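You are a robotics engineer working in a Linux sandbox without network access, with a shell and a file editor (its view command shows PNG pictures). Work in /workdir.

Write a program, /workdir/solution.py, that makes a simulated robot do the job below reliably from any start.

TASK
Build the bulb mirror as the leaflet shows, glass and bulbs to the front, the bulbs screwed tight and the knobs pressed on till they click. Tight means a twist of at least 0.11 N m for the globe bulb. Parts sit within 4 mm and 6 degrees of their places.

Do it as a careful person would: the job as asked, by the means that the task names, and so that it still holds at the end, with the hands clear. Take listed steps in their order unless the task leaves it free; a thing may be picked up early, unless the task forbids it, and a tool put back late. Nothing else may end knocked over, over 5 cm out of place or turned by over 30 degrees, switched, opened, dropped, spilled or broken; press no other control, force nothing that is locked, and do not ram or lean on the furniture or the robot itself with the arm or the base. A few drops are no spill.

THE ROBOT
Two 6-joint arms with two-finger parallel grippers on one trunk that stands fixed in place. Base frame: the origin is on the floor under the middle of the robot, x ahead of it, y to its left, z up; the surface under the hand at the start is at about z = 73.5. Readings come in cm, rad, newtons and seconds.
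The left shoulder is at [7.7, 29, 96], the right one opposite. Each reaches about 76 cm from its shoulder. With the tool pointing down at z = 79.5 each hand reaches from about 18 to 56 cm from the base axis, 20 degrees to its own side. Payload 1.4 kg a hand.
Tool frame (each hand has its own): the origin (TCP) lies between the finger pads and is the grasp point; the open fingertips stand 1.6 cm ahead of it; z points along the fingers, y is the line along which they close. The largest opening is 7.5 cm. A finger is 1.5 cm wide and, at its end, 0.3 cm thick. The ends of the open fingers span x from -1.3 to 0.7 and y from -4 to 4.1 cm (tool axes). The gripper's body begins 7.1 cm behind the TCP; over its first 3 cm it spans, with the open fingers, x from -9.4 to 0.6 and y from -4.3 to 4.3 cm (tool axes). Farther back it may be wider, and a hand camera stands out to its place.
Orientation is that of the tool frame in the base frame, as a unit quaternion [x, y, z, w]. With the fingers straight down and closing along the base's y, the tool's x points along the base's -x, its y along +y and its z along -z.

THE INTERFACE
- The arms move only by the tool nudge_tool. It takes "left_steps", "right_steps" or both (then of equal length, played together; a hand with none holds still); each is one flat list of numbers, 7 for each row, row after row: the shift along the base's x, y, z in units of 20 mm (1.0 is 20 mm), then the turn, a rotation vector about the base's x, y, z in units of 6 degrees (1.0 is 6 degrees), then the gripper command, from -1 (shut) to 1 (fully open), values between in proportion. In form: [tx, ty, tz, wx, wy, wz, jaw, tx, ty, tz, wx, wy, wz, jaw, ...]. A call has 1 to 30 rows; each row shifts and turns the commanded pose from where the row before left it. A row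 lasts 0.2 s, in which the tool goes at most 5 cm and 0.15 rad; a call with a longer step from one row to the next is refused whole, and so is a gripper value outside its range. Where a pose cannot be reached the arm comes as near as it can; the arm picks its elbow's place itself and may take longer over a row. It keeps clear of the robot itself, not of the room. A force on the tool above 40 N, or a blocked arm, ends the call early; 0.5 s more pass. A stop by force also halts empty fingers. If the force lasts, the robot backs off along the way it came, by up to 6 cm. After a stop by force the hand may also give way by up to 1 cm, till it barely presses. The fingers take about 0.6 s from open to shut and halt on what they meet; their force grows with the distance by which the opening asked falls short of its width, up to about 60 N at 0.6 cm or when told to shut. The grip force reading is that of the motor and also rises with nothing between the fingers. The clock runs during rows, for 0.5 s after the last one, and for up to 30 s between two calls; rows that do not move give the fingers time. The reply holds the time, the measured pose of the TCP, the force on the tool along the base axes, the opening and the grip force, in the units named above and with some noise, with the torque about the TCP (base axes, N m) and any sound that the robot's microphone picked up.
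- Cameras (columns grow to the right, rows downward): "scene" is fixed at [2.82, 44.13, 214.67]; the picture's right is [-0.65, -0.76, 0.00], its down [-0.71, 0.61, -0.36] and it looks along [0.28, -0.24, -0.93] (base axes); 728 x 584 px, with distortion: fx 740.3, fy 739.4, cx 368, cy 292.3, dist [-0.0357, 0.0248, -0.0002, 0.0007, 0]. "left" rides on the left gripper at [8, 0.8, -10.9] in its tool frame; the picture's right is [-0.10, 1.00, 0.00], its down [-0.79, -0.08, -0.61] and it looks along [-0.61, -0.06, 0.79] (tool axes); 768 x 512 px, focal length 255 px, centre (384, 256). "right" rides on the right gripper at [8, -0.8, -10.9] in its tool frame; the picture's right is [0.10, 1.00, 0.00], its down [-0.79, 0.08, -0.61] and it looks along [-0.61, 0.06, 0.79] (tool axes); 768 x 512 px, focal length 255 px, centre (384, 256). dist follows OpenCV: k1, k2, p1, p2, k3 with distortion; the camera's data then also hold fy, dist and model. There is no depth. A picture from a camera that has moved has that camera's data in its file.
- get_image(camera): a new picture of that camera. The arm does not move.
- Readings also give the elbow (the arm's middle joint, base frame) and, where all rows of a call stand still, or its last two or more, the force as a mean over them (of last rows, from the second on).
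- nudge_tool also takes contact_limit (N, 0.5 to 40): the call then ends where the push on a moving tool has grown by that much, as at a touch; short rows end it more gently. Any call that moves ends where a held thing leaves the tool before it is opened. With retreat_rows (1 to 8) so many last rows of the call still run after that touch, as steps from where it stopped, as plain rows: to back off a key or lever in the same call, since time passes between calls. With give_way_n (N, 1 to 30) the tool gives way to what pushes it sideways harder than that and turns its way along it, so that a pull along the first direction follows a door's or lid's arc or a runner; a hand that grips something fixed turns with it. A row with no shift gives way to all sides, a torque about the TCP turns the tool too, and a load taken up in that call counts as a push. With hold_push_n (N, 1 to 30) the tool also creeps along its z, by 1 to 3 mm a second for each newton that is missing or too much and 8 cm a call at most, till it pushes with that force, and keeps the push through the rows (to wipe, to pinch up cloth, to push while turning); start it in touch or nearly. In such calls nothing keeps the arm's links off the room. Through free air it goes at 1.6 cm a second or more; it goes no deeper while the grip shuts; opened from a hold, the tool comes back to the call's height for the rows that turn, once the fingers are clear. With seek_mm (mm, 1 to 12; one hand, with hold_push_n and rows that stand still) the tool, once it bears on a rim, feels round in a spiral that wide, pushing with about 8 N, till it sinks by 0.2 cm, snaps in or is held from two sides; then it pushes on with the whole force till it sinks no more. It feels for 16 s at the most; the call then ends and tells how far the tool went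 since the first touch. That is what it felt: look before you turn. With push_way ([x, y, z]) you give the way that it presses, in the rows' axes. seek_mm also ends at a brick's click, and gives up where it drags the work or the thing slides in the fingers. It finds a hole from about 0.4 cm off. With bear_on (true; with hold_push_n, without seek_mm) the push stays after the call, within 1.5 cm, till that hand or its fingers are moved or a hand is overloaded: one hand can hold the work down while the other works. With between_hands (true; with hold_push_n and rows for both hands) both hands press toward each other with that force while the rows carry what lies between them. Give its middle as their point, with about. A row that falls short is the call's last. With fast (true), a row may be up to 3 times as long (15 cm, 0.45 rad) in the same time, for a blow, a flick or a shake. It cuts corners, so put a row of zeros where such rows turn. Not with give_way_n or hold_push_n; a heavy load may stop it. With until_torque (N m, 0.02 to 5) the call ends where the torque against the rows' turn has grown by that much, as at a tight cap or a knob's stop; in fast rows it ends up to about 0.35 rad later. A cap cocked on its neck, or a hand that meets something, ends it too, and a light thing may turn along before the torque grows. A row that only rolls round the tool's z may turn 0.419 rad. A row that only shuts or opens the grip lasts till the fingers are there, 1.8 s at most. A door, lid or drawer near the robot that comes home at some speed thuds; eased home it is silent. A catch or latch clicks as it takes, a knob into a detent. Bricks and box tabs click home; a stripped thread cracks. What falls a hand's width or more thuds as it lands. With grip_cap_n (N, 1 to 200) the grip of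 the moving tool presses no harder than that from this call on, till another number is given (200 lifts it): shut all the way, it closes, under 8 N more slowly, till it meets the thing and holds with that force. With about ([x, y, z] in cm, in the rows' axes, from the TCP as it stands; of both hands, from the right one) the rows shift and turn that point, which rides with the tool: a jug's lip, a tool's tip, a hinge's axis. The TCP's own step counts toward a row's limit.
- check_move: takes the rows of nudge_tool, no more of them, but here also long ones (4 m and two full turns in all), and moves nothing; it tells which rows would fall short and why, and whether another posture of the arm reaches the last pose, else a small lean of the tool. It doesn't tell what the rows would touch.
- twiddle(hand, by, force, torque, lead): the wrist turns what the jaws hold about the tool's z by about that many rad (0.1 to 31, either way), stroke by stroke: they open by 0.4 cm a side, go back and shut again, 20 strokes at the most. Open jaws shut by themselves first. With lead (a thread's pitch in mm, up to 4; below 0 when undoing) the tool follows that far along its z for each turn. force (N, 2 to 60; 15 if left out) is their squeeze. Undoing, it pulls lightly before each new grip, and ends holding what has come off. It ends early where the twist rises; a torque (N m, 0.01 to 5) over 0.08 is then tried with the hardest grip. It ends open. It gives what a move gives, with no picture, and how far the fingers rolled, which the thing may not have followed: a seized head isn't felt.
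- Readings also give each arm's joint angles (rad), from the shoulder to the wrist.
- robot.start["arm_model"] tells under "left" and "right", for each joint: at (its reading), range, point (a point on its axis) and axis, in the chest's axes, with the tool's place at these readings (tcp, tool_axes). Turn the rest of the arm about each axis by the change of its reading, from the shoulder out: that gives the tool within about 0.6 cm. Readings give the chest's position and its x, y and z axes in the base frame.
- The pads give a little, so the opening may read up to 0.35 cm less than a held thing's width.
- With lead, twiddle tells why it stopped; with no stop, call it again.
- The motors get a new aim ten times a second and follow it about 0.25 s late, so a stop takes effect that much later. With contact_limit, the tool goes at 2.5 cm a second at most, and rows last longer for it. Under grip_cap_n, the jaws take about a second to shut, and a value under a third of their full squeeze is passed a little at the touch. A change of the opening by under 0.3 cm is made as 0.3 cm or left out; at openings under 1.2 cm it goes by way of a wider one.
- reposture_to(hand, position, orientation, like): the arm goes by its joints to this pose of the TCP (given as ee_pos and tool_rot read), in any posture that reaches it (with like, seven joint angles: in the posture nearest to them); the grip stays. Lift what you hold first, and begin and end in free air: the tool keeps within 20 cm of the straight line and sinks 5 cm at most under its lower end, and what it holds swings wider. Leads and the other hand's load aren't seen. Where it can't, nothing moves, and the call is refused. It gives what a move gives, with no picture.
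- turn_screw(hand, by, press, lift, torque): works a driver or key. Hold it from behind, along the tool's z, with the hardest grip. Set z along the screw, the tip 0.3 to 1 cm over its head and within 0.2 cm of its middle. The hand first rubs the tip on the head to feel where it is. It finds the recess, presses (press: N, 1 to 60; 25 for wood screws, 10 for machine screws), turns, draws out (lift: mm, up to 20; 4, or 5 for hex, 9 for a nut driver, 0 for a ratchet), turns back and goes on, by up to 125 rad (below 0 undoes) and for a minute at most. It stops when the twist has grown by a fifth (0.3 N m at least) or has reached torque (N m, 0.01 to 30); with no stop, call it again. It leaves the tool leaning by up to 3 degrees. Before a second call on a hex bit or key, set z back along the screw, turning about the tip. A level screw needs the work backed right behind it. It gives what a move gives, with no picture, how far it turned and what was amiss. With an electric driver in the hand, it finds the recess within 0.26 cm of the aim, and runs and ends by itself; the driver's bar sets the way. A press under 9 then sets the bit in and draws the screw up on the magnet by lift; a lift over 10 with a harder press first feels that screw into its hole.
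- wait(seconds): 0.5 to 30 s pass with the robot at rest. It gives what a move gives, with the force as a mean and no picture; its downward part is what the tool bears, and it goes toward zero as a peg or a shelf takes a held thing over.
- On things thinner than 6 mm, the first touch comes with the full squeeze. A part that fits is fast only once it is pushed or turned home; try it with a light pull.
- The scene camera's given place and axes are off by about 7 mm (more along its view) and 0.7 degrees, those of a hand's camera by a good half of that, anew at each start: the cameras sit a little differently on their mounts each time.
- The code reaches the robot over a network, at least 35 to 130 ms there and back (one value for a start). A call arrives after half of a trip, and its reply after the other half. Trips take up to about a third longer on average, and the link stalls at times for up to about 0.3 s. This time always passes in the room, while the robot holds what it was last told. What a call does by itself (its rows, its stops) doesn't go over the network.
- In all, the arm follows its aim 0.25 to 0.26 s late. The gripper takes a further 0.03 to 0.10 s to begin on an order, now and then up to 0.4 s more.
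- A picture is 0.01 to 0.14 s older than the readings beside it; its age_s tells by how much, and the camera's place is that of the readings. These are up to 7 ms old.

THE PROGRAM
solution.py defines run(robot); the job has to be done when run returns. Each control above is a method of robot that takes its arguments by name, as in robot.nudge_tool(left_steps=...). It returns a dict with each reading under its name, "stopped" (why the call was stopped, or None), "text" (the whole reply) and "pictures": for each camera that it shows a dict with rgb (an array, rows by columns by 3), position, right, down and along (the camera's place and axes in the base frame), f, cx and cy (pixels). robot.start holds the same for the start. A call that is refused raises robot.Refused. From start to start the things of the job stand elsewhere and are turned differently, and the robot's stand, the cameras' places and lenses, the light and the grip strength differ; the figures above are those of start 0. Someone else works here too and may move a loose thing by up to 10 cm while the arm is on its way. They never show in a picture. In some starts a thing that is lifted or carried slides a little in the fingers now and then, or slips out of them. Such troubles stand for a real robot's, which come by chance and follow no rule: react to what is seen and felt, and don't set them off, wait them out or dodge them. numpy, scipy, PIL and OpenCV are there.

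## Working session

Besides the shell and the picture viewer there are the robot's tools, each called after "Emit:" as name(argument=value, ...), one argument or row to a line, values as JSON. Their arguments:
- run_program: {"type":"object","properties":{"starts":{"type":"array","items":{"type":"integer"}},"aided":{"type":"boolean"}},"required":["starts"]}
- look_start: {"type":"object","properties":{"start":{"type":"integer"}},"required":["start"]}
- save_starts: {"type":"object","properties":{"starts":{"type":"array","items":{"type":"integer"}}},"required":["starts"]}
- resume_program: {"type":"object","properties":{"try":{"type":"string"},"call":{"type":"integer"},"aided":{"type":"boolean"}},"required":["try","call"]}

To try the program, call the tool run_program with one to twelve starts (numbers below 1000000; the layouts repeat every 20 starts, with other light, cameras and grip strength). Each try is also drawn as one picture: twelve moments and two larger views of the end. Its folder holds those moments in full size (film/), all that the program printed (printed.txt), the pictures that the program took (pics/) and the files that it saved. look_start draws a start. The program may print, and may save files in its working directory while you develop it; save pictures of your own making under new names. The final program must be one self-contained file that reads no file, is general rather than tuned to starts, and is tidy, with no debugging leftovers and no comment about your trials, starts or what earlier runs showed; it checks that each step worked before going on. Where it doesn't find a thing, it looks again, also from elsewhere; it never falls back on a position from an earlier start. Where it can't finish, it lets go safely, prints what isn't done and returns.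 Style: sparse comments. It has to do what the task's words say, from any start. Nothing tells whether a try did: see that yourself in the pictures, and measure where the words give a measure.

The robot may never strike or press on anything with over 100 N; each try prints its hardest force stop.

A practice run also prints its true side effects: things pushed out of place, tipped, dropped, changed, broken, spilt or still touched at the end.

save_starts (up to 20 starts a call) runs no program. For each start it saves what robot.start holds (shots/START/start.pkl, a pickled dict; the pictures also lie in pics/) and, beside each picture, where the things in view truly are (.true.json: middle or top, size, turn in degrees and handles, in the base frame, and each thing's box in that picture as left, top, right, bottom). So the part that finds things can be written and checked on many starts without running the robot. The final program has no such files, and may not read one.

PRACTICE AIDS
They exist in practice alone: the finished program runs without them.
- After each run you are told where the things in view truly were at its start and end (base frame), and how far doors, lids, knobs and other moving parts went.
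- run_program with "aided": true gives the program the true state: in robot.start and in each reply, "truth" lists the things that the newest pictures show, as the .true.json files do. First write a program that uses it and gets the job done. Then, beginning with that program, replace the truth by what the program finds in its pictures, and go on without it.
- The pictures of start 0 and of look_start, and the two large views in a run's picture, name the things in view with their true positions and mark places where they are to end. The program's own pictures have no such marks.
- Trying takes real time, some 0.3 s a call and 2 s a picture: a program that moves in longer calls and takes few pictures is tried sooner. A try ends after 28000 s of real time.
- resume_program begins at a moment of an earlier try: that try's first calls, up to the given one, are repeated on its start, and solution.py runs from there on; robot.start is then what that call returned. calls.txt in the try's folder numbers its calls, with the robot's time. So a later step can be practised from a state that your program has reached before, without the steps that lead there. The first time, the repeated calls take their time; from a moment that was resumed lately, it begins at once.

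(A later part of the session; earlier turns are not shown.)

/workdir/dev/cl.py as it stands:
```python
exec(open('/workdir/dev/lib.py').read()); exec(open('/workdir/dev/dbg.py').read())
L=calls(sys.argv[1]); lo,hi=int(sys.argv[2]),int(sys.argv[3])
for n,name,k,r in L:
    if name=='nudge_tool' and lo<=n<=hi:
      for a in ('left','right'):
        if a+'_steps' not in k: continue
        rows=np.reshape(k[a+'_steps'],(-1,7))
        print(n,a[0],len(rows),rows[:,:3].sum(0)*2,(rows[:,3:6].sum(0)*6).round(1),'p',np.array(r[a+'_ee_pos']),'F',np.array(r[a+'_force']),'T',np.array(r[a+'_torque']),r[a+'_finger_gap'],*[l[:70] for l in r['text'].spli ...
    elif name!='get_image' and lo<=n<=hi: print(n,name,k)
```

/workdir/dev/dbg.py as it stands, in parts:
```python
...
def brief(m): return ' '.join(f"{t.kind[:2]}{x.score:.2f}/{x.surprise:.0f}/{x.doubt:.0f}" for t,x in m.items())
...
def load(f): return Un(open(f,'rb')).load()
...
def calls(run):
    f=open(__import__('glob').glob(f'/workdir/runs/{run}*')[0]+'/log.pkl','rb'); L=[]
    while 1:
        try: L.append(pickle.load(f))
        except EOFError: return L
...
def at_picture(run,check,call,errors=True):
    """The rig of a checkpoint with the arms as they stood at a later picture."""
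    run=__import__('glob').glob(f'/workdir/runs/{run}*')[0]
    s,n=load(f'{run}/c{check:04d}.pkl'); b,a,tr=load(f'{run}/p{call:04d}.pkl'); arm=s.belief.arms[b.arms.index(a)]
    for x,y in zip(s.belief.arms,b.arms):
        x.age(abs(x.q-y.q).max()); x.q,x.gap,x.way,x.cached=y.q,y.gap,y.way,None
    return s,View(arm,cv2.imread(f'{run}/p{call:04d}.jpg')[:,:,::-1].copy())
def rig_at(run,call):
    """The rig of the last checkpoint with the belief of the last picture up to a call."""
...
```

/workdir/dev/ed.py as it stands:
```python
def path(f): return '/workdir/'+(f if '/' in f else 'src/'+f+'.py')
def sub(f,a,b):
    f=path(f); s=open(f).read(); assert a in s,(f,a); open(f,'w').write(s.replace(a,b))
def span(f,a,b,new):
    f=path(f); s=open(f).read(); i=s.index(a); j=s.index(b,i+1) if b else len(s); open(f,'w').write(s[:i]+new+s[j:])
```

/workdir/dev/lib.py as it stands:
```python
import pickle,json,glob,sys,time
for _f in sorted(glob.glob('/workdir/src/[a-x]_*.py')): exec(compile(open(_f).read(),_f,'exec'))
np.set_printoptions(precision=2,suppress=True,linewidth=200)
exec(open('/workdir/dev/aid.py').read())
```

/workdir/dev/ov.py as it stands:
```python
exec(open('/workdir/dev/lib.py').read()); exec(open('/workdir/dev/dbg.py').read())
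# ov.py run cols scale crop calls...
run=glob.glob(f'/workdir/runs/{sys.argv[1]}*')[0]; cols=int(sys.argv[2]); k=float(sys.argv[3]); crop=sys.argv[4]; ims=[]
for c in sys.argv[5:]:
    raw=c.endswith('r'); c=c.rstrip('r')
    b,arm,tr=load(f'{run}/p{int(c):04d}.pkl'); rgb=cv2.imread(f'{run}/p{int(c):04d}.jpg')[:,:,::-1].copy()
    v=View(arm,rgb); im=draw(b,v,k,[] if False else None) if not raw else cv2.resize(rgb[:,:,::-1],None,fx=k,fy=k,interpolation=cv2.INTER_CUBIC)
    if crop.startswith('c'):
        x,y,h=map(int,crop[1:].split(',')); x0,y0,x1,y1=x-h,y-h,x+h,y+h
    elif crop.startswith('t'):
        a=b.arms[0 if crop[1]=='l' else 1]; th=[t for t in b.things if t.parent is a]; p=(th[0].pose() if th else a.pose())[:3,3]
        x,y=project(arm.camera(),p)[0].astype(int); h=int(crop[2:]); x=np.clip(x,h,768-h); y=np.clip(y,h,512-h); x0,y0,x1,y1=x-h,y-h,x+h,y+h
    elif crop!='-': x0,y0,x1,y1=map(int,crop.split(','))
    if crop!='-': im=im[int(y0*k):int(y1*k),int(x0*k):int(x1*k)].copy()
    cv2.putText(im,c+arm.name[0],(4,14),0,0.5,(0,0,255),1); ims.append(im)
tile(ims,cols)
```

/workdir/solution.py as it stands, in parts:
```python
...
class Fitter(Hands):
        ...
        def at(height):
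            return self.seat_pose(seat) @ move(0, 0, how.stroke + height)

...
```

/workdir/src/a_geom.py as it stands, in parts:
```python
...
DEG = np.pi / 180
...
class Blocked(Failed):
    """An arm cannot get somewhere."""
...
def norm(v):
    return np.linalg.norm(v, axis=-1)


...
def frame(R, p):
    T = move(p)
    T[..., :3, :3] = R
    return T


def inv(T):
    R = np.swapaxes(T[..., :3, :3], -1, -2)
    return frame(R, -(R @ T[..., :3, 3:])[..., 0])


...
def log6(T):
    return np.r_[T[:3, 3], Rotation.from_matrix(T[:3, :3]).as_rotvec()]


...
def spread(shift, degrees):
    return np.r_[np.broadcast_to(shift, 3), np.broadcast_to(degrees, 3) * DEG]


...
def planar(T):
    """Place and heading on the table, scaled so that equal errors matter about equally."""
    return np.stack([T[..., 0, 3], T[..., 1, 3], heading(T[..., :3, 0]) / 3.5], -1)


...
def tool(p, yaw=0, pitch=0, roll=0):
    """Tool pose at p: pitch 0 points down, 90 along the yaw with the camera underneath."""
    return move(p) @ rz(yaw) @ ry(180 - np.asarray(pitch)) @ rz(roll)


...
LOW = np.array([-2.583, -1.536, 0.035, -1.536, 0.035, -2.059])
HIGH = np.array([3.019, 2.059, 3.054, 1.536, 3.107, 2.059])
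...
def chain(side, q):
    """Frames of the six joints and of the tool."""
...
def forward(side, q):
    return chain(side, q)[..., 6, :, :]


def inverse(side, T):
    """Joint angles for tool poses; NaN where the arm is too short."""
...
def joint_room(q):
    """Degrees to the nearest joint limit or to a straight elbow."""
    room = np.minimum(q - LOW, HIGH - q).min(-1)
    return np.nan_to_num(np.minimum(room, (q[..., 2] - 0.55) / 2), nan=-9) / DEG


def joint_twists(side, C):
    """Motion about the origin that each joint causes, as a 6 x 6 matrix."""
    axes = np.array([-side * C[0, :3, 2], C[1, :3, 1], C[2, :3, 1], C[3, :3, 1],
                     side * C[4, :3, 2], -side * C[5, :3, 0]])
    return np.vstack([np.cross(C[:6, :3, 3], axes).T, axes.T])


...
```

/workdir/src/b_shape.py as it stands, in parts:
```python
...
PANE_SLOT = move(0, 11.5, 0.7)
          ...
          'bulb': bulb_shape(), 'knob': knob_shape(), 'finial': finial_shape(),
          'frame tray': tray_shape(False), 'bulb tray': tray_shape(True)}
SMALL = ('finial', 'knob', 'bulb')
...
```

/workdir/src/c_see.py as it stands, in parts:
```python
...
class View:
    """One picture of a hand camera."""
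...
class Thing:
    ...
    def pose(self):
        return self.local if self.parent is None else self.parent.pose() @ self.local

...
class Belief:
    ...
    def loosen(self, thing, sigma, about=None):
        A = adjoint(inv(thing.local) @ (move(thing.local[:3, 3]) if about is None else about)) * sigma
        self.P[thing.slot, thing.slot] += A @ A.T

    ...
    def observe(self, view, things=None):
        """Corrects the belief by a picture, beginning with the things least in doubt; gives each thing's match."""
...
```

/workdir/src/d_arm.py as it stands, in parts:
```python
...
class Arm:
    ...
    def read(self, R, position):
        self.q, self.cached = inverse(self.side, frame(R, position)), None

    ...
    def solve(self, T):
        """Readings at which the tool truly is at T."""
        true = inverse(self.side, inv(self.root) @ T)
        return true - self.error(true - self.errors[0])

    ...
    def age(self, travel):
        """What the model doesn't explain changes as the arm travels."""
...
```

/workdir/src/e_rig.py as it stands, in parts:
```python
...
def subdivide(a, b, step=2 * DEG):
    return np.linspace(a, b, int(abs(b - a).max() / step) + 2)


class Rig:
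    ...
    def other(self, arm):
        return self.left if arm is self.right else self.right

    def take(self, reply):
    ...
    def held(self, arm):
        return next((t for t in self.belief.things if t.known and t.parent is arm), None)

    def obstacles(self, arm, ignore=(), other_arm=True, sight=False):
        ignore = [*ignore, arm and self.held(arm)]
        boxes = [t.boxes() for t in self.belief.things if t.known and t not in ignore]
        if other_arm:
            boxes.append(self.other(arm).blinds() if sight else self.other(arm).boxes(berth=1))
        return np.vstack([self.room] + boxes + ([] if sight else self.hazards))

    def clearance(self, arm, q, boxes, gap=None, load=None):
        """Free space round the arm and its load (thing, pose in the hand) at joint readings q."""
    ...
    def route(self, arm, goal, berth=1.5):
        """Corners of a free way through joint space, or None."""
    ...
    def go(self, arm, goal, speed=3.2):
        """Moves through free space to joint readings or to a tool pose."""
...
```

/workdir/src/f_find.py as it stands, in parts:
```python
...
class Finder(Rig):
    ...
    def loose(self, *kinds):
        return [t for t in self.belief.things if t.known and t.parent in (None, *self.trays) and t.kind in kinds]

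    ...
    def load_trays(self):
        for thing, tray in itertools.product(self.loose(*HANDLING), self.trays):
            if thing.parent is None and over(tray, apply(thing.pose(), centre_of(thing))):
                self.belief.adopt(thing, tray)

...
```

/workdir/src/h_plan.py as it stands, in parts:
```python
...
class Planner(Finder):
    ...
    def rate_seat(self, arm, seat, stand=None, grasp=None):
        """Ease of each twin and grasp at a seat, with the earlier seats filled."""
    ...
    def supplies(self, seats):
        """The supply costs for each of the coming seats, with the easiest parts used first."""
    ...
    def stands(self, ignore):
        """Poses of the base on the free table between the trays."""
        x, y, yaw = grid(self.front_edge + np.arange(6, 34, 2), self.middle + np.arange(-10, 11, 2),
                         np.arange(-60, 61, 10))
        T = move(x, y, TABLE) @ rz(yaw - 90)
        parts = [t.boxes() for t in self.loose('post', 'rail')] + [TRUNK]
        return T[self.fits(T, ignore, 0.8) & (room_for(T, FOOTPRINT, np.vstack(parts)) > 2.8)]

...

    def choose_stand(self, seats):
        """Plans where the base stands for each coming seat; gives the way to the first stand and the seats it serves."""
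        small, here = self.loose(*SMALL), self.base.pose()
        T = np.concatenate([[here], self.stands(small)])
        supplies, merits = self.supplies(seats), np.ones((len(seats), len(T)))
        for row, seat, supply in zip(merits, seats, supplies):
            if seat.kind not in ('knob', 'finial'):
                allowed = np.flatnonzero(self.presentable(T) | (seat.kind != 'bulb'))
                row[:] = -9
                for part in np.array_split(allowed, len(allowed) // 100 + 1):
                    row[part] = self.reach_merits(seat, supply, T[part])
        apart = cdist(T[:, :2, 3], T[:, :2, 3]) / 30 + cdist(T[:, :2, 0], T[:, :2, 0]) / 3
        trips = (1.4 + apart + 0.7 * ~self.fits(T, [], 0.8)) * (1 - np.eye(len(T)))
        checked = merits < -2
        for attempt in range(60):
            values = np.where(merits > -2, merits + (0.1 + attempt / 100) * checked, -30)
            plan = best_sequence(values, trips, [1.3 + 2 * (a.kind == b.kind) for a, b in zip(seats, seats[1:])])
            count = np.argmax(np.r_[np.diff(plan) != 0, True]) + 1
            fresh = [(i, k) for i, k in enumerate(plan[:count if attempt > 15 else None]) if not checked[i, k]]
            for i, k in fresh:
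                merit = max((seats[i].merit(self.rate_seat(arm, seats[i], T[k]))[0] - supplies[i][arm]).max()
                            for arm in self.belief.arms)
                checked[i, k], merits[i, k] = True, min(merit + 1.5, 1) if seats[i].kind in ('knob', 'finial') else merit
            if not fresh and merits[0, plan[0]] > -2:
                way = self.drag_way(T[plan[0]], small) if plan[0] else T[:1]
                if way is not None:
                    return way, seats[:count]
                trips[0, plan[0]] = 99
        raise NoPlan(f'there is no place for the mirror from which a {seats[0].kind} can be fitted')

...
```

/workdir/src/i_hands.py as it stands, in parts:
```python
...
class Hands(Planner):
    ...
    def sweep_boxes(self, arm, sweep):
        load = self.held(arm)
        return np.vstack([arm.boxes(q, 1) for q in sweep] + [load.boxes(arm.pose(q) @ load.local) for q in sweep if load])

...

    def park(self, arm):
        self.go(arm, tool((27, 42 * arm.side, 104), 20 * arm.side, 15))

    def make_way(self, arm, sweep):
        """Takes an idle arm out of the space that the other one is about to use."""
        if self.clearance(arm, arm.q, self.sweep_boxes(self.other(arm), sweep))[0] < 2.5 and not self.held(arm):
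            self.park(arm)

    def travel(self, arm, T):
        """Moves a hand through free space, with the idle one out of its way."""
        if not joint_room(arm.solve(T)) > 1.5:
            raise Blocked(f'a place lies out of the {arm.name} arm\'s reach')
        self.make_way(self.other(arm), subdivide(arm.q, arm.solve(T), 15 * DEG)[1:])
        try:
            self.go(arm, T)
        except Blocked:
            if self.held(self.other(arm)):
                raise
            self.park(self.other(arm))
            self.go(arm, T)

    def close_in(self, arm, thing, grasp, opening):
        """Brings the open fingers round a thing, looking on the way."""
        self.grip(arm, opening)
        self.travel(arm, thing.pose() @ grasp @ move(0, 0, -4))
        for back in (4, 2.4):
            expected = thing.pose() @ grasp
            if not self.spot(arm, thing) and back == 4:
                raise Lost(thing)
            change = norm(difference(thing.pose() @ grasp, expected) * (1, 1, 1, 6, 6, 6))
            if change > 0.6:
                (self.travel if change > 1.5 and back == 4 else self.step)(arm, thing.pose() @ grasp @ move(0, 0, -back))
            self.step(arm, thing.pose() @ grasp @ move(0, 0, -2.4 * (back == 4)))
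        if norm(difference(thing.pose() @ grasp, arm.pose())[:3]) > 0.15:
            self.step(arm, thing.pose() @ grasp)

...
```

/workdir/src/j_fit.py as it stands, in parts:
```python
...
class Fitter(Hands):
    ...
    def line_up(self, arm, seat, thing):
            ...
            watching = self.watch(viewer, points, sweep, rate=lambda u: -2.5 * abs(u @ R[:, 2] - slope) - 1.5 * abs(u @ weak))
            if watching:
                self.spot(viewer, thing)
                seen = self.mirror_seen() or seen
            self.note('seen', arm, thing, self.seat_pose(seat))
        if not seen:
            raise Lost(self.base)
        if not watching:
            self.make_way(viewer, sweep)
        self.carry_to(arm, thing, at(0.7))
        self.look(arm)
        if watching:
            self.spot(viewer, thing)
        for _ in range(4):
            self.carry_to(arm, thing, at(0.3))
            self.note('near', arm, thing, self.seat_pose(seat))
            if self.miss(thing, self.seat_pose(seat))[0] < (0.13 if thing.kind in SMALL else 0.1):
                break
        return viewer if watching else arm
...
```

```bash
cd /workdir; cat > dev/t.py <<'E'
exec(open('/workdir/dev/ed.py').read())
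sub('h_plan','''                merit = max((seats[i].merit(self.rate_seat(arm, seats[i], T[k]))[0] - supplies[i][arm]).max()
                            for arm in self.belief.arms)
                checked[i, k], merits[i, k] = True, min(merit + 1.5, 1) if seats[i].kind in ('knob', 'finial') else merit
''','''                checked[i, k], merits[i, k] = True, self.stand_merit(seats[i], supplies[i], T[k], k > 0)
''')
sub('h_plan','''    def choose_stand(self''','''    def stand_merit(self, seat, supply, stand, wary):
        """How well a seat is served at one stand; wary, it marks down what is only just possible."""
        merit = -9
        for arm in self.belief.arms:
            ease = self.rate_seat(arm, seat, stand)
            merit = max(merit, (seat.merit(ease - wary * np.clip(2.5 * (1.2 - ease), 0, 1.2))[0] - supply[arm]).max())
        return min(merit + 1.5, 1) if seat.kind in ('knob', 'finial') else merit

    def choose_stand(self''')
sub('h_plan','''        T = np.concatenate([[here], self.stands(small)])
''','''        T = self.stands(small)
        T = np.concatenate([[here], T[norm(planar(inv(here) @ T)) > 1.3]])
''')
E
python dev/t.py; cat > dev/t2.py <<'E'
exec(open('/workdir/dev/lib.py').read()); exec(open('/workdir/dev/dbg.py').read()); exec(open('/workdir/dev/common.py').read())
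for c in (36,86):
  s=rig_at('026_start41',c); s.load_trays(); t0=time.time()
  way,served=s.choose_stand(s.seats); print(len(way),planar(way[-1]),len(served),time.time()-t0)
  sup=s.supplies(s.seats)
  print([s.stand_merit(s.seats[i],sup[i],way[-1],False).round(2) for i in range(len(served))])
E
python dev/t2.py; grep -v "^  look\|^haul\|^press\|^near\|^seen" runs/026_start38/printed.txt | cut -c1-250 | tail -22; python dev/cl.py 026_start38 122 138 | cut -c1-170
```

```text
60 [ 38.39   9.2  -40.  ] 3 6.0070884227752686
[np.float64(1.62), np.float64(1.73), np.float64(0.74)]
5 [ 38.39   9.2  -40.  ] 3 1.9863734245300293
[np.float64(1.61), np.float64(1.73), np.float64(0.72)]
TROUBLE 136 Blocked('the right arm found no way') go < park < make_way < travel < close_in < seize < pick < fetch < fill < <lambda>
drag left 19 19
TROUBLE 137 Blocked('the right arm found no way') go < park < make_way < travel < close_in < drag < move_tray < <lambda>
drag left 19 19
TROUBLE 138 Blocked('the right arm found no way') go < park < make_way < travel < close_in < drag < move_tray < <lambda>
drag left 19 19
=Dev(Spy(robot)); s.build(); s.stand_down(); print('DONE',[x.kind for x in s.seats if not x.done],s.flaws,s.reply['time_s'],round(time.time()-s.robot.t0))
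                                  ~~~~~~~~~~~~^^
  File "solution.py", line 2670, in stand_down
    self.restore(tray)
    ~~~~~~~~~~~~^^^^^^
  File "solution.py", line 2536, in restore
    self.persist(lambda: self.move_tray(tray, self.homes[tray]), lambda: self.offset(tray) < 2.8, 3)
    ~~~~~~~~~~~~^^^^^^^^^^^^^^^^^^^^^^^^^^^^^^^^^^^^^^^^^^^^^^^^^^^^^^^^^^^^^^^^^^^^^^^^^^^^^^^^^^^^
  File "solution.py", line 2627, in persist
    self.note('trouble', trouble)
    ~~~~~~~~~^^^^^^^^^^^^^^^^^^^^
  File "solution.py", line 2786, in note
    if s.troubles>getattr(s,'most',9): raise Hopeless('dev: too many troubles')
                                       ^^^^^^^^^^^^^^^^^^^^^^^^^^^^^^^^^^^^^^^^
<run_path>.Hopeless: dev: too many troubles

122 l 3 [-0.1  -0.09 -0.29] [-0.   0.6 -0.3] p [51.46  8.83 83.42] F [-1.2 -0.5  6.7] T [-0.04 -0.11  0.  ] 3.54 
123 l 5 [0.9  0.13 1.82] [ 0.2 -5.1  2.1] p [51.5   8.86 83.68] F [-2.4  2.6 -0.9] T [0.02 0.03 0.01] 3.54 
125 l 1 [0. 0. 0.] [0. 0. 0.] p [51.6   8.76 83.68] F [0.2 1.3 0. ] T [-0.01 -0.01  0.02] 4.55 
126 l 10 [-2.77 -2.01  1.01] [ 0.6  0.9 -0.3] p [48.77  6.83 84.2 ] F [ 0.   1.7 -0.8] T [ 0.    0.07 -0.02] 4.55 
127 l 6 [-1.13 -0.89  0.21] [ 0.2  0.3 -0.1] p [47.67  5.89 84.99] F [ 0.5  1.3 -0.4] T [0.   0.02 0.03] 4.55 
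129 l 1 [0. 0. 0.] [0. 0. 0.] p [47.62  5.95 84.87] F [-1.   1.7  0.9] T [0.01 0.04 0.01] 5.54 
130 l 13 [-1.37 -1.13  9.04] [-0.5 -0.3 -0.2] p [46.35  4.71 93.5 ] F [ 0.6  0.6 -1.1] T [-0.01 -0.01 -0.01] 5.54 
131 l 1 [0. 0. 0.] [0. 0. 0.] p [46.35  4.71 93.51] F [ 0.5  0.3 -0.7] T [-0.01  0.04  0.  ] 5.54 
132 l 1 [0. 0. 0.] [0. 0. 0.] p [46.34  4.67 93.76] F [-0.5 -0.5 -1. ] T [-0.01  0.01 -0.01] 5.54 
133 l 1 [0. 0. 0.] [0. 0. 0.] p [46.37  4.66 93.86] F [ 0.1  0.  -0.2] T [ 0.    0.01 -0.04] 5.54 
134 l 1 [0. 0. 0.] [0. 0. 0.] p [46.37  4.67 93.9 ] F [-1.   0.5 -0.4] T [ 0.03  0.   -0.03] 5.54 
135 l 1 [0. 0. 0.] [0. 0. 0.] p [46.37  4.69 93.91] F [-0.1  0.4  0. ] T [-0.02  0.04  0.01] 5.54 
136 l 1 [0. 0. 0.] [0. 0. 0.] p [46.37  4.78 93.92] F [ 0.5 -1.9  0.3] T [ 0.04 -0.01  0.  ] 5.54 
137 l 1 [0. 0. 0.] [0. 0. 0.] p [46.37  4.76 93.97] F [-0.7 -0.1 -0.1] T [ 0.02  0.   -0.01] 1.74 
138 l 1 [0. 0. 0.] [0. 0. 0.] p [46.37  4.76 93.99] F [-0.6  0.6 -0.2] T [-0.01  0.    0.01] 1.74 
```

```bash
cd /workdir; cat > dev/t2.py <<'E'
exec(open('/workdir/dev/lib.py').read()); exec(open('/workdir/dev/dbg.py').read()); exec(open('/workdir/dev/common.py').read())
s=rig_at('026_start38',130)
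L=calls('026_start38'); r=[x for x in L if x[0]==131][0][3]; s.take(r)
a=s.right; print(a.q/DEG,LOW/DEG,HIGH/DEG,a.pose()[:3,3],s.left.pose()[:3,3],s.left.q/DEG)
goal=a.solve(tool((27, 42 * a.side, 104), 20 * a.side, 15))
print(s.clearance(a,[a.q,goal],s.obstacles(a)),s.clearance(a,[a.q,goal],s.obstacles(a,other_arm=False)),joint_room(a.q))
t0=time.time(); print(s.route(a,goal,0.4),time.time()-t0)
print([ (t.kind,t.pose()[:3,3]) for t in s.belief.things if t.known and t.kind in('base','post','frame tray','bulb tray')])
q=subdivide(a.q,goal); print(s.clearance(a,q,s.obstacles(a)))
E
python dev/t2.py; python dev/cl.py 026_start38 100 121 | cut -c1-150 | grep " r "
```

```text
[ 68.24  74.17  55.99 -24.2  159.05 -75.56] [-147.99  -88.01    2.01  -88.01    2.01 -117.97] [172.98 117.97 174.98  88.01 178.02 117.97] [43.37 17.84 88.11] [46.55  5.32 92.89] [ 49.55  42.52  72.7   60.43 161.    84.42]
[3.11 4.  ] [3.42 4.  ] 12.238475857496647
None 10.128751754760742
[('bulb tray', array([ 49.22, -13.72,  73.43])), ('base', array([43.91, 16.95, 73.57])), ('frame tray', array([40.75, 50.8 , 73.45])), ('post', array([31.96, 49.78, 75.53])), ('post', array([52.29, 10.19, 74.36]))]
[ 3.11  2.15  1.32  0.27 -0.81 -1.74 -2.67 -3.64 -4.39 -5.5  -6.56 -7.46 -8.48 -8.88 -9.91 -9.89 -8.78 -7.36 -5.86 -4.44 -3.36 -2.13 -0.8   0.57  1.41  2.35  3.38  4.    4.    4.    4.    4.    4.
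  4.    4.    4.    4.    4.    4.    4.    4.    4.    4.    4.    4.    4.    4.    4.    4.    4.    4.    4.  ]
103 r 14 [10.97  7.35  7.25] [-42.5 -45.8 -35.2] p [43.61 18.22 88.56] F [-0.7 -4.2  1.2] T [ 0.05 -0.01  0.01] 7.51 
```

```bash
cd /workdir; cat > dev/t.py <<'E'
exec(open('/workdir/dev/ed.py').read())
span('i_hands','    def park(self','    def close_in','''    def park(self, arm):
        """Takes an arm out to its side; where the other one has it hemmed in, that one goes first."""
        aside = {hand: tool((27, 42 * hand.side, 104), 20 * hand.side, 15) for hand in self.belief.arms}
        try:
            self.go(arm, aside[arm])
        except Blocked:
            for hand in (self.other(arm), arm):
                self.go(hand, aside[hand])

    def make_way(self, arm, sweep):
        """Takes an idle arm out of the space that the other one is about to use."""
        if self.clearance(arm, arm.q, self.sweep_boxes(self.other(arm), sweep))[0] < 2.5 and not self.held(arm):
            self.park(arm)

    def travel(self, arm, T):
        """Moves a hand through free space, with the idle one out of its way."""
        if not joint_room(arm.solve(T)) > 1.5:
            raise Blocked(f'a place lies out of the {arm.name} arm\\'s reach')
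        self.make_way(self.other(arm), subdivide(arm.q, arm.solve(T), 15 * DEG)[1:])
        try:
            self.go(arm, T)
        except Blocked:
            if self.held(self.other(arm)):
                raise
            self.park(self.other(arm))
            self.go(arm, T)

''')
sub('j_fit','''            self.make_way(viewer, sweep)
''','''            self.make_way(viewer, sweep)
            self.travel(arm, at(2.0) @ inv(thing.local))
''')
E
python dev/t.py; grep -v "^  look\|^haul\|^press\|^near\|^seen\|found" runs/026_start47/printed.txt | cut -c1-220 | tail -92 | head -80
```

```text
SEAT 2 pane right
TROUBLE 177 Lost('the pane is not where it was') close_in < seize < pick < fetch < fill < <lambda>
SEAT 2 pane right
TROUBLE 185 Lost('the pane is not where it was') close_in < seize < pick < fetch < fill < <lambda>
SEAT 2 pane right
TROUBLE 194 Lost('the pane is not where it was') close_in < seize < pick < fetch < fill < <lambda>
SEAT 2 pane right
TROUBLE 204 Lost('the pane is not where it was') close_in < seize < pick < fetch < fill < <lambda>
SEAT 2 pane right
grasp pane 219 [-0.23 -0.43 -0.27] [ 0.86 -0.01 -0.31]
checkpoint fetched 222 t 420.9
checkpoint lined up 237 t 456.2
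left 255 d [-0.06  0.05  0.02] [ 0.2 -0.  -0.1] sd [0.4 0.7 1.7] F [-1.7  -0.02  0.8 ] gap 1.36
drag right 13 13
checkpoint done 269 t 503.3
STAND [53.27 13.13] 29.999999999999964 11
grasp finial 275 [-0.01  0.04  0.01] [-0.02 -0.33  0.42]
shove left [14.5  4. ] 0 24
push 1 0.64 0.596077208929529 [-11.   -2.2   4.3]
push 9 1.17 0.8833772366583759 [-7.7 -6.1  0.9]
push 14 0.65 1.06521996218018 [-7.5 -6.   1.2]
push 20 0.34 1.360867299363079 [-6.4 -6.1 -0.6]
push 24 0.18 1.223124999050441 [-7.3 -5.9  2.4]
guess [  52.02   15.12 -126.9 ]
truly [  52.4    15.19 -131.54]
shove left [ 6.4 -6. ] 2 22
push 0 0.44 0.9378154754849533 [-6.5  8.3 10.3]
push 3 1.15 0.2851543199142128 [-13.7  12.9  20.2]
   !317 stopped in row 5 (left hand): the force on the tool passed its limit at 46 N (the readings 
push 2 1.19 0.3243612080154179 [0.8 2.3 4.5]
guess [  53.43   14.58 -128.8 ]
truly [  53.58   14.07 -127.81]
shove left [ 9.6 -6. ] 1 11
push 0 0.62 0.7178251508991593 [-4.9  7.5  6. ]
push 4 1.36 0.2300169016983915 [-10.6   6.3   7.2]
push 10 0.66 -0.037273432412860075 [-12.    6.7   7.9]
push 11 1.87 0.1618676957034353 [-8.7  1.6  2.4]
guess [  56.67   11.69 -108.04]
truly [  58.25   11.5  -104.8 ]
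shove left [-12.8  -6. ] 0 3
push 0 0.4 1.1081103198535232 [-9.   1.5  5.4]
push 0 0.31 1.055684892922443 [-9.4  3.5 15.4]
push 0 0.16 0.9718403771963011 [-23.5   4.6  21.3]
guess [  58.23   11.52 -104.73]
truly [  58.35   11.6  -105.45]
shove left [ 6.4 -6. ] 0 4
push 0 0.33 0.9235012529128142 [-9.6  5.6  8.8]
push 0 0.29 0.5049435905742428 [-16.8  10.1  16.9]
push 4 1.17 0.017149551872549296 [-13.1   3.9   7.7]
guess [ 60.32  11.16 -99.17]
truly [ 60.85  10.92 -96.49]
shove left [-9.6 -6. ] 0 3
push 0 0.37 0.9180163162753985 [-8.4 -1.7  7.8]
push 0 0.34 0.7322866181994812 [-16.6  -3.   13.2]
push 3 1.28 0.36202835457557114 [-8.1  1.4 -0.4]
guess [  61.96   10.74 -101.62]
truly [  62.74   10.79 -104.76]
SEAT 3 rail left
grasp rail 389 [ 0.03  0.04 -0.01] [-0.13  0.19  0.23]
checkpoint fetched 392 t 745.2
checkpoint lined up 403 t 770.3
left 434 d [ 0.06 -0.03  0.05] [-0.1  0.  -0.1] sd [0.3 0.4 0.4] F [ 0.11  0.75 -1.7 ] gap 4.55
drag left 19 19
checkpoint done 450 t 831.8
SEAT 4 finial left
TROUBLE 450 NoPlan('the finial cannot be gripped as it has to be') fetch < fill < <lambda>
SEAT 4 finial left
TROUBLE 450 NoPlan('the finial cannot be gripped as it has to be') fetch < fill < <lambda>
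SEAT 4 finial left
TROUBLE 450 NoPlan('the finial cannot be gripped as it has to be') fetch < fill < <lambda>
SEAT 4 finial left
TROUBLE 450 NoPlan('the finial cannot be gripped as it has to be') fetch < fill < <lambda>
SEAT 4 finial left

         ~^^^^^^^
  File "solution.py", line 2803, in run
    s=Dev(Spy(robot)); s.build(); s.stand_down(); print('DONE',[x.kind for x in s.seats if not x.done],s.flaws,s.reply['time_s'],round(time.time()-s.robot.t0))
                       ~~~~~~~^^
  File "solution.py", line 2651, in build
    self.assemble()
```

```bash
cd /workdir; grep -n "def joint_twists" -A12 src/a_geom.py; grep -n "def levers" -A10 src/a_geom.py; cat > dev/t2.py <<'E'
exec(open('/workdir/dev/lib.py').read()); exec(open('/workdir/dev/dbg.py').read())
for run in ('026_start47','026_start32','026_start34'):
  L=calls(run); prev=None; X=[];Y_=[]
  for n,name,k,r in L:
    if name=='get_image': continue
    for a,side in (('left',1),('right',-1)):
        if prev is None or a+'_steps' not in k or r['stopped'] or prev['stopped']: continue
        rows=np.reshape(k[a+'_steps'],(-1,7))
        if norm(rows[:,:3].sum(0))>2.5 or abs(rows[:,3:6]).sum()>2: continue
        def st(r):
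            q=np.delete(r[a+'_joint angles'],2); T=frame(forward(side,q)[:3,:3],r[a+'_ee_pos']); q=inverse(side,T)
            J=joint_twists(side,chain(side,q)); Jv=J[:3]+np.cross(J[3:].T,T[:3,3]).T
            return q,T,Jv.T@np.array(r[a+'_force'])/100+J[3:].T@np.array(r[a+'_torque'])
        q0,T0,t0=st(prev); q1,T1,t1=st(r)
        R=T0[:3,:3]
        for w in rows: R=Rotation.from_rotvec(w[3:6]*6*DEG).as_matrix()@R
        qc=inverse(side,frame(R,T0[:3,3]+2*rows[:,:3].sum(0)))
        if norm(np.array(r[a+'_force'])-prev[a+'_force'])>5 and np.isfinite(qc).all(): X.append(qc-q1); Y_.append(t0-t1)
    prev=r
  X,Y_=np.array(X),np.array(Y_); print(run,len(X),'k',(Y_*Y_).sum(0)/(X*Y_).sum(0),'k2',(X*Y_).sum(0)/(X*X).sum(0))
E
python dev/t2.py
```

```text
189:def joint_twists(side, C):
190-    """Motion about the origin that each joint causes, as a 6 x 6 matrix."""
191-    axes = np.array([-side * C[0, :3, 2], C[1, :3, 1], C[2, :3, 1], C[3, :3, 1],
192-                     side * C[4, :3, 2], -side * C[5, :3, 0]])
193-    return np.vstack([np.cross(C[:6, :3, 3], axes).T, axes.T])
194-
195-
196-def levers(C):
197-    """Level distances from the shoulder, elbow and wrist to the hand, on which gravity pulls."""
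198-    hand = C[..., 5, :3, 3] + 5 * C[..., 5, :3, 0]
199-    reach = ((hand[..., None, :] - C[..., :6, :3, 3]) * C[..., :1, :3, 0]).sum(-1)
200-    return (reach - (0, 30, 25, 7, 0, 0)) * (0, 1, 1, 1, 0, 0)
196:def levers(C):
197-    """Level distances from the shoulder, elbow and wrist to the hand, on which gravity pulls."""
198-    hand = C[..., 5, :3, 3] + 5 * C[..., 5, :3, 0]
199-    reach = ((hand[..., None, :] - C[..., :6, :3, 3]) * C[..., :1, :3, 0]).sum(-1)
200-    return (reach - (0, 30, 25, 7, 0, 0)) * (0, 1, 1, 1, 0, 0)
026_start47 40 k [ 389.54  318.24 -992.43   30.17   17.29   11.2 ] k2 [320.79 120.71 -42.75  15.17  12.35   9.1 ]
026_start32 56 k [413.11 477.03 433.56  71.44  22.12  12.25] k2 [279.56 125.14  94.2   11.83  12.92   9.67]
026_start34 48 k [446.04 425.61 492.69  52.29  14.11  13.94] k2 [300.15 206.37  91.18   9.43  11.37   9.46]
```

```bash
cd /workdir; cat > dev/t2.py <<'E'
exec(open('/workdir/dev/lib.py').read()); exec(open('/workdir/dev/dbg.py').read())
X=[];Y_=[]
for run in ('026_start47','026_start32','026_start34','026_start40'):
  L=calls(run); cmd={}; last={}
  for n,name,k,r in L:
    if name=='get_image': continue
    for a,side in (('left',1),('right',-1)):
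        q=np.delete(r[a+'_joint angles'],2); T=frame(forward(side,q)[:3,:3],r[a+'_ee_pos']); q=inverse(side,T)
        J=joint_twists(side,chain(side,q)); Jv=J[:3]+np.cross(J[3:].T,T[:3,3]).T
        tau=Jv.T@np.array(r[a+'_force'])/100+J[3:].T@np.array(r[a+'_torque'])
        if a not in cmd or r['stopped']: cmd[a]=T; last.pop(a,None); continue
        if a+'_steps' not in k: continue
        rows=np.reshape(k[a+'_steps'],(-1,7)); R=cmd[a][:3,:3]
        for w in rows: R=Rotation.from_rotvec(w[3:6]*6*DEG).as_matrix()@R
        cmd[a]=frame(R,cmd[a][:3,3]+2*rows[:,:3].sum(0)); lag=inverse(side,cmd[a])-q
        if a in last and norm(rows[:,:3].sum(0))<2.5 and norm(np.array(r[a+'_force'])-last[a][2])>4 and np.isfinite(lag+last[a][0]).all():
            X.append(lag-last[a][0]); Y_.append(last[a][1]-tau)
        last[a]=(lag,tau,np.array(r[a+'_force']))
X,Y_=np.array(X),np.array(Y_); print(len(X),'k',(Y_*Y_).sum(0)/(X*Y_).sum(0),'k2',(X*Y_).sum(0)/(X*X).sum(0))
for j in range(6):
    m=abs(Y_[:,j])>np.percentile(abs(Y_[:,j]),60); print(j,np.percentile(Y_[m,j]/X[m,j],[10,25,50,75,90]))
E
python dev/t2.py; grep "look 1[789][0-9]\|look 20" runs/026_start47/printed.txt | cut -c1-200; python dev/ov.py 026_start47 2 1 - 177 177r 180 217
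```

```text
346 k [ 430.47  375.6  1227.15   45.29   32.85   14.54] k2 [242.56 117.26  26.96  10.56   9.5    6.82]
0 [-1854.18  -275.83   313.05   558.69  1440.22]
1 [-698.01  115.72  259.72  482.36  977.15]
2 [-616.13 -228.65  191.83  562.03 1457.33]
3 [-367.42  -76.28   16.68   47.01  255.38]
4 [-115.31  -36.45   12.11   37.25  115.3 ]
5 [-58.41  -8.56   9.71  16.31  66.83]
  look 20 r bu0.85/2/7 bu0.90/1/2 bu0.65/2/1 bu0.55/4/1 bu0.53/2/1 bu0.45/5/1 bu0.28/2/1 ba0.77/5/2 pa0.49/2/1
  look 172 r bu0.65/1/1 bu0.56/1/1 kn0.88/1/0 kn0.85/1/0 bu0.65/0/0 bu0.58/0/0 bu0.77/1/0 bu0.80/2/0 bu0.61/0/0 pa0.34/1/1 ba0.80/1/0 po0.72/2/0
  look 174 r bu0.51/1/3 bu0.65/2/4 bu0.76/1/1 bu0.68/0/1 pa0.43/1/1 po0.69/4/1 ba0.80/1/0 po0.66/1/0
  look 177 r bu0.53/1/2 pa0.28/2/1 bu0.56/2/0 bu0.73/1/1 bu0.71/1/0 bu0.61/1/0 bu0.47/1/0 bu0.70/1/0 ba0.72/1/0 po0.70/1/0 po0.61/0/0
  look 180 r bu0.45/1/1 bu0.42/1/0 bu0.30/2/0 bu0.44/1/0 kn0.73/1/0 bu0.59/2/0 kn0.87/1/0 bu0.53/1/0 ba0.75/2/0 pa0.28/2/1 po0.68/2/0
  look 182 r bu0.45/2/2 bu0.60/2/1 pa0.45/3/1 ba0.77/3/1 po0.67/1/0 fi0.52/0/0 bu0.22/0/0
  look 185 r bu0.54/1/2 pa0.25/1/1 bu0.55/1/0 bu0.76/1/1 bu0.71/1/0 bu0.59/1/0 bu0.50/1/0 bu0.67/1/0 ba0.75/1/0 po0.69/1/0 po0.60/0/0
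  look 188 r bu0.55/2/1 bu0.60/1/0 bu0.47/1/0 ba0.75/1/0 bu0.78/1/0 bu0.55/0/0 pa0.44/1/1 kn0.70/1/0 po0.59/1/0 bu0.78/1/0 bu0.45/0/0 kn0.62/1/0 fi0.52/0/0
  look 190 r pa0.27/1/3 bu0.45/2/2 bu0.59/3/1 ba0.91/1/1 bu0.48/3/1
  look 191 l ba0.42/2/1 po0.72/1/0 po0.48/1/0 bu0.62/1/0 pa0.41/1/0 bu0.53/1/0 bu0.66/0/0 bu0.39/0/0 bu0.48/0/0 bu0.55/0/0 bu0.57/0/0
  look 194 r bu0.53/1/2 pa0.33/1/1 bu0.57/1/0 bu0.73/1/1 bu0.70/1/0 bu0.61/1/0 bu0.49/1/0 bu0.69/1/0 po0.71/1/0 ba0.74/1/0 po0.58/0/0
  look 197 r bu0.48/1/1 bu0.40/2/0 bu0.51/3/0 kn0.79/1/0 bu0.54/1/0 bu0.67/2/0 kn0.91/0/0 bu0.78/1/0 bu0.91/0/0 pa0.34/1/1 ba0.76/1/0
  look 199 r pa0.41/5/3 bu0.71/1/3
  look 201 l bu0.58/1/2 bu0.79/3/1 bu0.74/1/1 bu0.62/1/0 bu0.56/0/0 bu0.63/1/0 pa0.47/2/1
  look 204 r bu0.51/1/1 pa0.29/1/1 bu0.64/1/0 bu0.78/1/1 bu0.70/1/0 bu0.60/1/0 bu0.47/1/0 bu0.65/1/0 ba0.70/0/0 po0.68/0/0 po0.66/0/0
  look 208 r bu0.50/1/1 bu0.67/0/0 bu0.54/0/0 bu0.87/0/0 bu0.58/0/0 po0.71/1/0 pa0.36/0/1 kn0.86/1/0 ba0.75/1/0 bu0.87/1/0 bu0.68/0/0 kn0.87/1/0 po0.64/0/0
```

View /workdir/v/a.png

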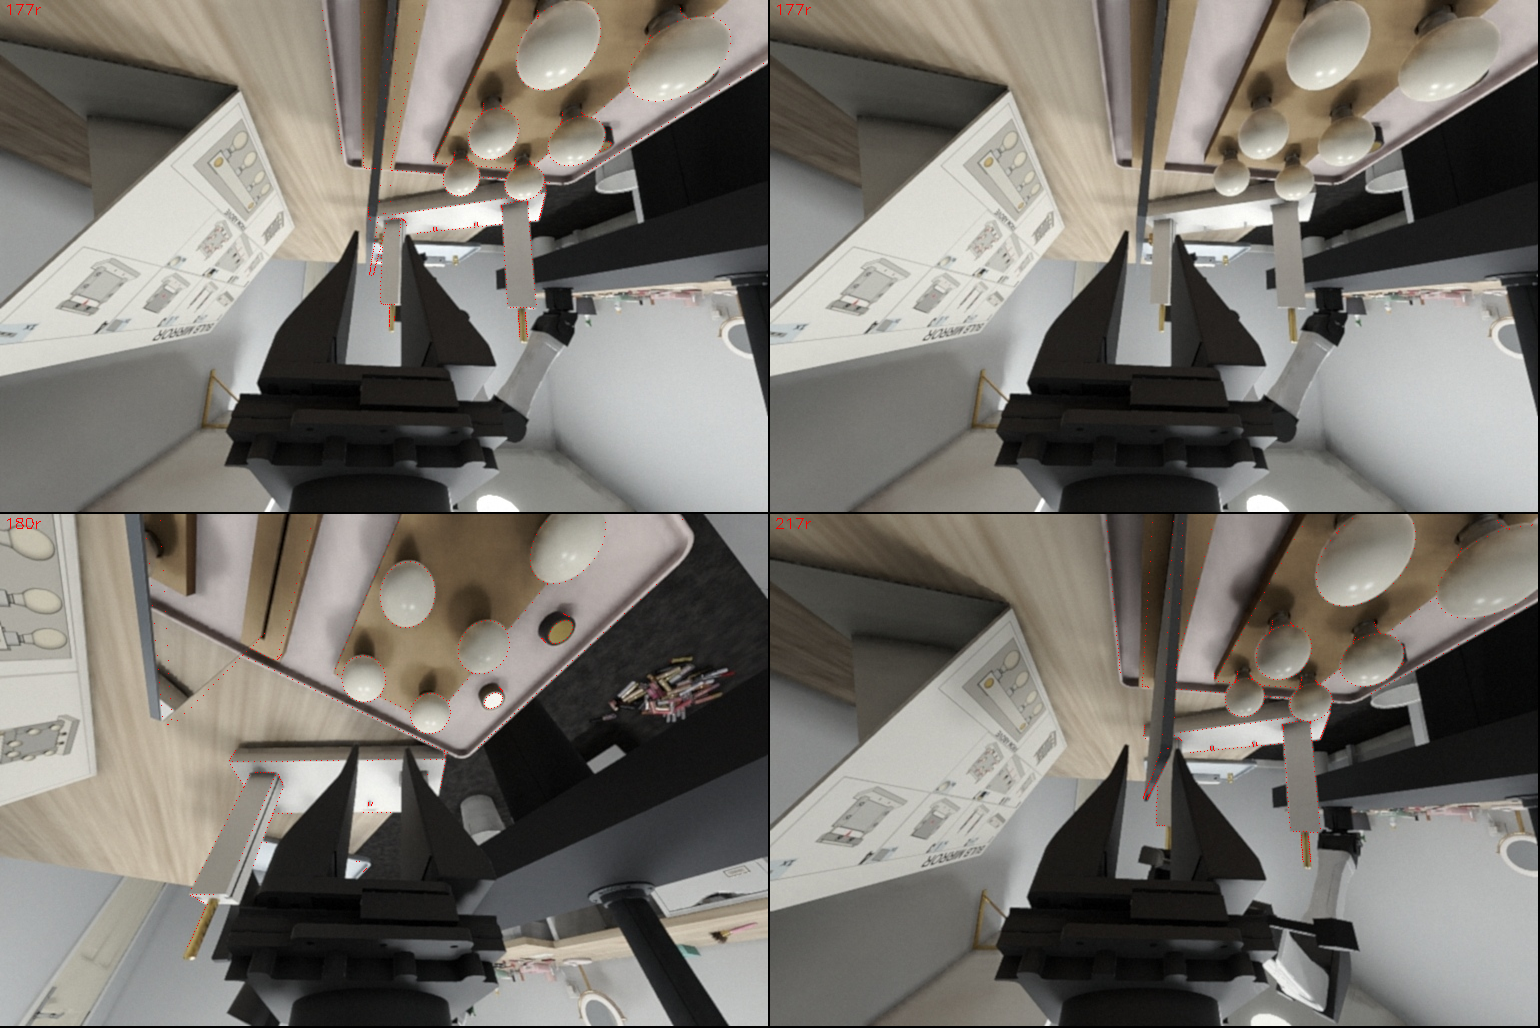

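```bash
cd /workdir; cat > dev/t2.py <<'E'
exec(open('/workdir/dev/lib.py').read()); exec(open('/workdir/dev/dbg.py').read()); exec(open('/workdir/dev/common.py').read())
import glob
run='026_start47'
print(sorted(glob.glob(f'runs/{run}/c0*')))
for pics in ((177,),(172,174,177),(180,185),(194,),(204,),(217,)):
  for sig in (1.2,2.5):
    s,v=at_picture(run,162 if 0 else max(int(f[-8:-4]) for f in glob.glob(f'runs/{run}/c0*') if int(f[-8:-4])<170),pics[0])
    s2=rig_at(run,pics[0]); s.bulb_tray.local=s2.bulb_tray.local; s.belief.loosen(s.bulb_tray,spread((0.3,0.3,0.05),(0.1,0.1,1)))
    pane=s.loose('pane')[0]; s.belief.loosen(pane,spread((0.3,0.05,0.03),(sig,0,0.3)),pane.local)
    for p in pics:
        b,a,tr=load(f'runs/{run}/p{p:04d}.pkl'); arm=s.belief.arms[b.arms.index(a)]
        for x,y in zip(s.belief.arms,b.arms):
            x.age(abs(x.q-y.q).max()); x.q,x.gap,x.way,x.cached=y.q,y.gap,y.way,None
        v=View(arm,cv2.imread(f'runs/{run}/p{p:04d}.jpg')[:,:,::-1].copy()); m=s.belief.observe(v)
        d=log6(inv(PANE_SLOT)@pane.local); print(sig,p,brief({t:x for t,x in m.items() if t.kind=='pane'}),d[:3],d[3:]/DEG)
E
python dev/t2.py; grep -n "def pane_shape" -A14 src/b_shape.py; grep -n "PANE_SLOT" src/*.py
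```

```text
['runs/026_start47/c0024.pkl', 'runs/026_start47/c0088.pkl', 'runs/026_start47/c0097.pkl', 'runs/026_start47/c0111.pkl', 'runs/026_start47/c0120.pkl', 'runs/026_start47/c0132.pkl', 'runs/026_start47/c0151.pkl', 'runs/026_start47/c0222.pkl', 'runs/026_start47/c0237.pkl', 'runs/026_start47/c0269.pkl', 'runs/026_start47/c0392.pkl', 'runs/026_start47/c0403.pkl', 'runs/026_start47/c0450.pkl']
1.2 177 pa0.67/2/5 [-0.35 -0.02  0.02] [-2.33  0.02  0.2 ]
2.5 177 pa0.68/1/8 [-0.34 -0.02  0.02] [-2.35  0.02  0.19]
1.2 172 pa0.63/1/7 [-0.12 -0.    0.01] [-2.21  0.04  0.23]
1.2 174 pa0.48/1/3 [-0.19  0.    0.02] [-2.06  0.07  0.33]
1.2 177 pa0.64/1/1 [-0.16 -0.01  0.02] [-2.2   0.07  0.31]
2.5 172 pa0.64/1/13 [-0.14 -0.01  0.  ] [-2.27  0.04  0.23]
2.5 174 pa0.48/1/3 [-0.19 -0.    0.02] [-2.11  0.06  0.33]
2.5 177 pa0.63/1/1 [-0.16 -0.02  0.02] [-2.22  0.07  0.31]
1.2 180 pa0.68/2/7 [-0.11  0.01  0.01] [-2.53  0.03  0.25]
1.2 185 pa0.49/3/1 [-0.1   0.13  0.01] [-2.2   0.04  0.7 ]
2.5 180 pa0.68/1/13 [-0.12  0.    0.01] [-2.58  0.03  0.26]
2.5 185 pa0.49/3/1 [-0.1   0.12  0.01] [-2.26  0.04  0.7 ]
1.2 194 pa0.68/2/5 [-0.06  0.06  0.01] [-2.27  0.02  0.46]
2.5 194 pa0.68/1/8 [-0.06  0.06  0.01] [-2.3   0.01  0.45]
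1.2 204 pa0.71/2/5 [-0.38 -0.02  0.02] [-2.25  0.03  0.17]
2.5 204 pa0.71/1/8 [-0.37 -0.02  0.02] [-2.27  0.03  0.17]
1.2 217 pa0.68/2/5 [-0.28  0.04  0.03] [-1.72  0.04  0.5 ]
2.5 217 pa0.68/1/9 [-0.28  0.04  0.03] [-1.75  0.03  0.5 ]
142:def pane_shape():
143-    s = Shape()
144-    s.box((-PANE_WIDTH / 2, -0.2, 0), (PANE_WIDTH / 2, 0.2, PANE_HEIGHT), 0.7)
145-    return s.finish()
146-
147-
148-def bulb_shape():
149-    s = Shape()
150-    s.balls.append(BULB_RADIUS)
151-    s.cone(EYE, 0.65, 0.3 - BULB_TIP, 0.65, -2.7, 1.5)
152-    s.cone(EYE, 0.68, -2.65, 1.0, -1.8)
153-    s.solid(-np.full(3, BULB_RADIUS), np.full(3, BULB_RADIUS), BULB_RADIUS)
154-    s.solid((-0.65, -0.65, -BULB_TIP), (0.65, 0.65, -1), 0.5)
155-    return s.finish()
156-
src/b_shape.py:105:PANE_SLOT = move(0, 11.5, 0.7)
src/k_build.py:41:        self.belief.put(self.belief.add('pane'), self.bulb_tray, PANE_SLOT, spread((0.25, 0.1, 0.05), (0.7, 0.2, 0.3)))
```

```bash
cd /workdir; cat dev/plan0.py dev/planall.sh dev/lay.py; for r in 32 34 40; do grep "^STAND\|^shove\|^truly\|^guess\|^drag" runs/026_start$r/printed.txt | tr '\n' ';' | cut -c1-900; echo; done
```

```text
exec(open('/workdir/dev/lib.py').read()); exec(open('/workdir/dev/lay.py').read())
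f=lambda T:'(%.0f,%.0f|%.0f)'%(*T[:2,3],heading(T[:3,1]))
def plan(i):
    global s,P,seat,way
    t0=time.time(); s,P=layout(i); s.load_trays(); out=[f(s.base.pose())]; served=[]
    try:
        for k,seat in enumerate(s.seats):
            how=seat.how
            for kk,tray in ((3,s.bulb_tray),(4,s.frame_tray)):
                if k==kk and tray in s.homes:
                    way=tray.local@move(0,np.linspace(0,s.offset(tray),12),0); a,G,w,n=s.choose_handle(tray,way); out.append('back%s%d'%(a.name[0],n)); tray.local=s.homes[tray]
            for att in range(2):
                c=s.choose_part(seat) if seat in served else None
                if c: break
                way,served=s.choose_stand(s.seats[k:]); out.append('STAND'+f(way[-1])+('!' if len(way)>2 and not s.fits(way[2:],[],0.1).all() else ''))
                for _ in range(6):
                    if len(way)<2: break
                    a,G,w,n=s.choose_handle(s.base,way); out.append('d%s%d/%d'%(a.name[0],n,len(way))); s.base.local=way[n-1]; way=way[n-1:]
            thing,arm,merit=c
            if pull:=s.tray_pull(thing,arm,merit):
                tray=thing.parent; s.homes.setdefault(tray,tray.pose())
                way=tray.local@move(0,np.linspace(0,-pull,12),0); a,G,w,n=s.choose_handle(tray,way); out.append('PULL%.0f%s%d'%(pull,a.name[0],n)); tray.local=way[-1]
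            tag=seat.kind[:2]+arm.name[0].upper()+'%.1f'%merit.max(); ease=rate_picks(s,arm,thing).max(0)
            if (merit+np.where(ease>0,ease/2,-20)).max()<(-2 if thing.kind not in SMALL else max(merit.max()-.5,-2)):
                if thing.kind in SMALL: g,T=s.plan_relay(thing,arm,ease-how.costs,merit); tag+='+relay'
                else: a,b,T=s.plan_handover(thing,arm,merit,rate_picks(s,s.other(arm),thing).max(0)-how.costs); tag+='+hand'
            elif thing.kind not in SMALL: j=(merit+np.where(ease>0,ease/2,-20)).argmax(); tag+='(%.1f,%.1f)'%(merit[j],ease[j])
            out.append(tag); s.belief.put(thing,s.base,seat.local,np.zeros(6)); seat.thing=thing; seat.done=True
    except Failed as e: out.append('FAIL '+str(e))
    print(i,'%.0fs'%(time.time()-t0),' '.join(out),flush=True)
if __name__=='__main__':
    for i in map(int,sys.argv[1:]): plan(i)
cd /workdir; (timeout 560 python dev/plan0.py 0 1 2 3 4 5 6 7 8 9 > /tmp/a.txt 2>&1 &  timeout 560 python dev/plan0.py 10 11 12 13 14 15 16 17 18 19 > /tmp/b.txt 2>&1; wait); cat /tmp/a.txt /tmp/b.txt
class Fake:
    def __init__(s,i): s.start=pickle.load(open(f'/workdir/shots/{i}/start.pkl','rb'))
def room_of(x0): return np.array([TABLE_BOX,fixed_box((0,-100,0),(30,100,30),move(x0+20.5,0,TABLE)@ry(30)),fixed_box((x0+28,-100,105),(150,100,140))])
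def layout(i,cls=None):
    rig=(cls or Planner)(Fake(i)); T={}
    for f in sorted(glob.glob(f'/workdir/shots/{i}/pics/*.true.json')):
        for t in json.load(open(f))['things']: T[(t['name'],tuple(t['centre']))]=t
    b=rig.belief; P={}
    for t in T.values():
        k,M=from_truth(t)
        if k in SHAPES and 'tray' not in k: th=rig.base if k=='base' else b.add(k); b.put(th,None,M,np.zeros(6)); P.setdefault(k,[]).append(th)
    th=rig.bulb_tray; b.put(th,None,P['pane'][0].pose()@inv(PANE_SLOT),np.zeros(6)); P['bulb tray']=[th]
    for t in P['pane']+P['bulb']: b.put(t,th,inv(th.pose())@t.pose(),np.zeros(6))
    r=P['rail'][0].pose(); M=move(r[0,3],r[1,3],TABLE)@rz(heading(r[:3,0])-90)@move(7.6,-2.2,0)
    th=rig.frame_tray; b.put(th,None,M,np.zeros(6)); P['frame tray']=[th]
    x0=P['bulb tray'][0].pose()[0,3]; rig.room=room_of(x0); rig.front_edge=x0-17
    rig.middle=(P['bulb tray'][0].pose()[1,3]+M[1,3])/2
    return rig,P
STAND [38.55  2.4 ] -60.00000000000004 3;drag left 21 21;drag left 3 3;STAND [50.55  6.4 ] 10.000000000000004 11;shove right [-3.2  6. ] 1 13;guess [  35.85    9.22 -136.73];truly [  35.36    8.2  -134.32];shove left [14.5  4. ] 1 9;guess [  38.42   10.94 -121.69];truly [  37.93   10.46 -126.01];shove left [ 6.4 -6. ] 1 24;guess [ 47.97   5.56 -86.49];truly [ 47.87   6.06 -86.26];shove left [ 6.4 -6. ] 0 5;guess [ 50.41   6.44 -78.55];truly [ 50.74   6.21 -77.18];

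STAND [37.55 -6.79] -60.00000000000001 3;drag right 24 24;STAND [45.55 -0.79] 3.508354649267438e-15 11;shove right [-6.4  6. ] 1 16;guess [  32.79   -0.34 -122.53];truly [  32.28   -1.14 -122.09];shove right [ 9.6 -6. ] 2 21;guess [ 40.89  -1.87 -87.12];truly [ 40.87  -3.83 -86.89];shove left [ 0. -6.] 2 7;guess [ 45.65  -2.8  -89.23];truly [ 45.86  -3.09 -91.19];shove right [14.5  4. ] 2 3;guess [ 45.6   -1.11 -89.58];truly [ 45.84  -1.28 -89.02];

STAND [46.92 18.01] 30.00000000000003 14;drag left 41 41;drag left 16 16;drag left 16 16;
```

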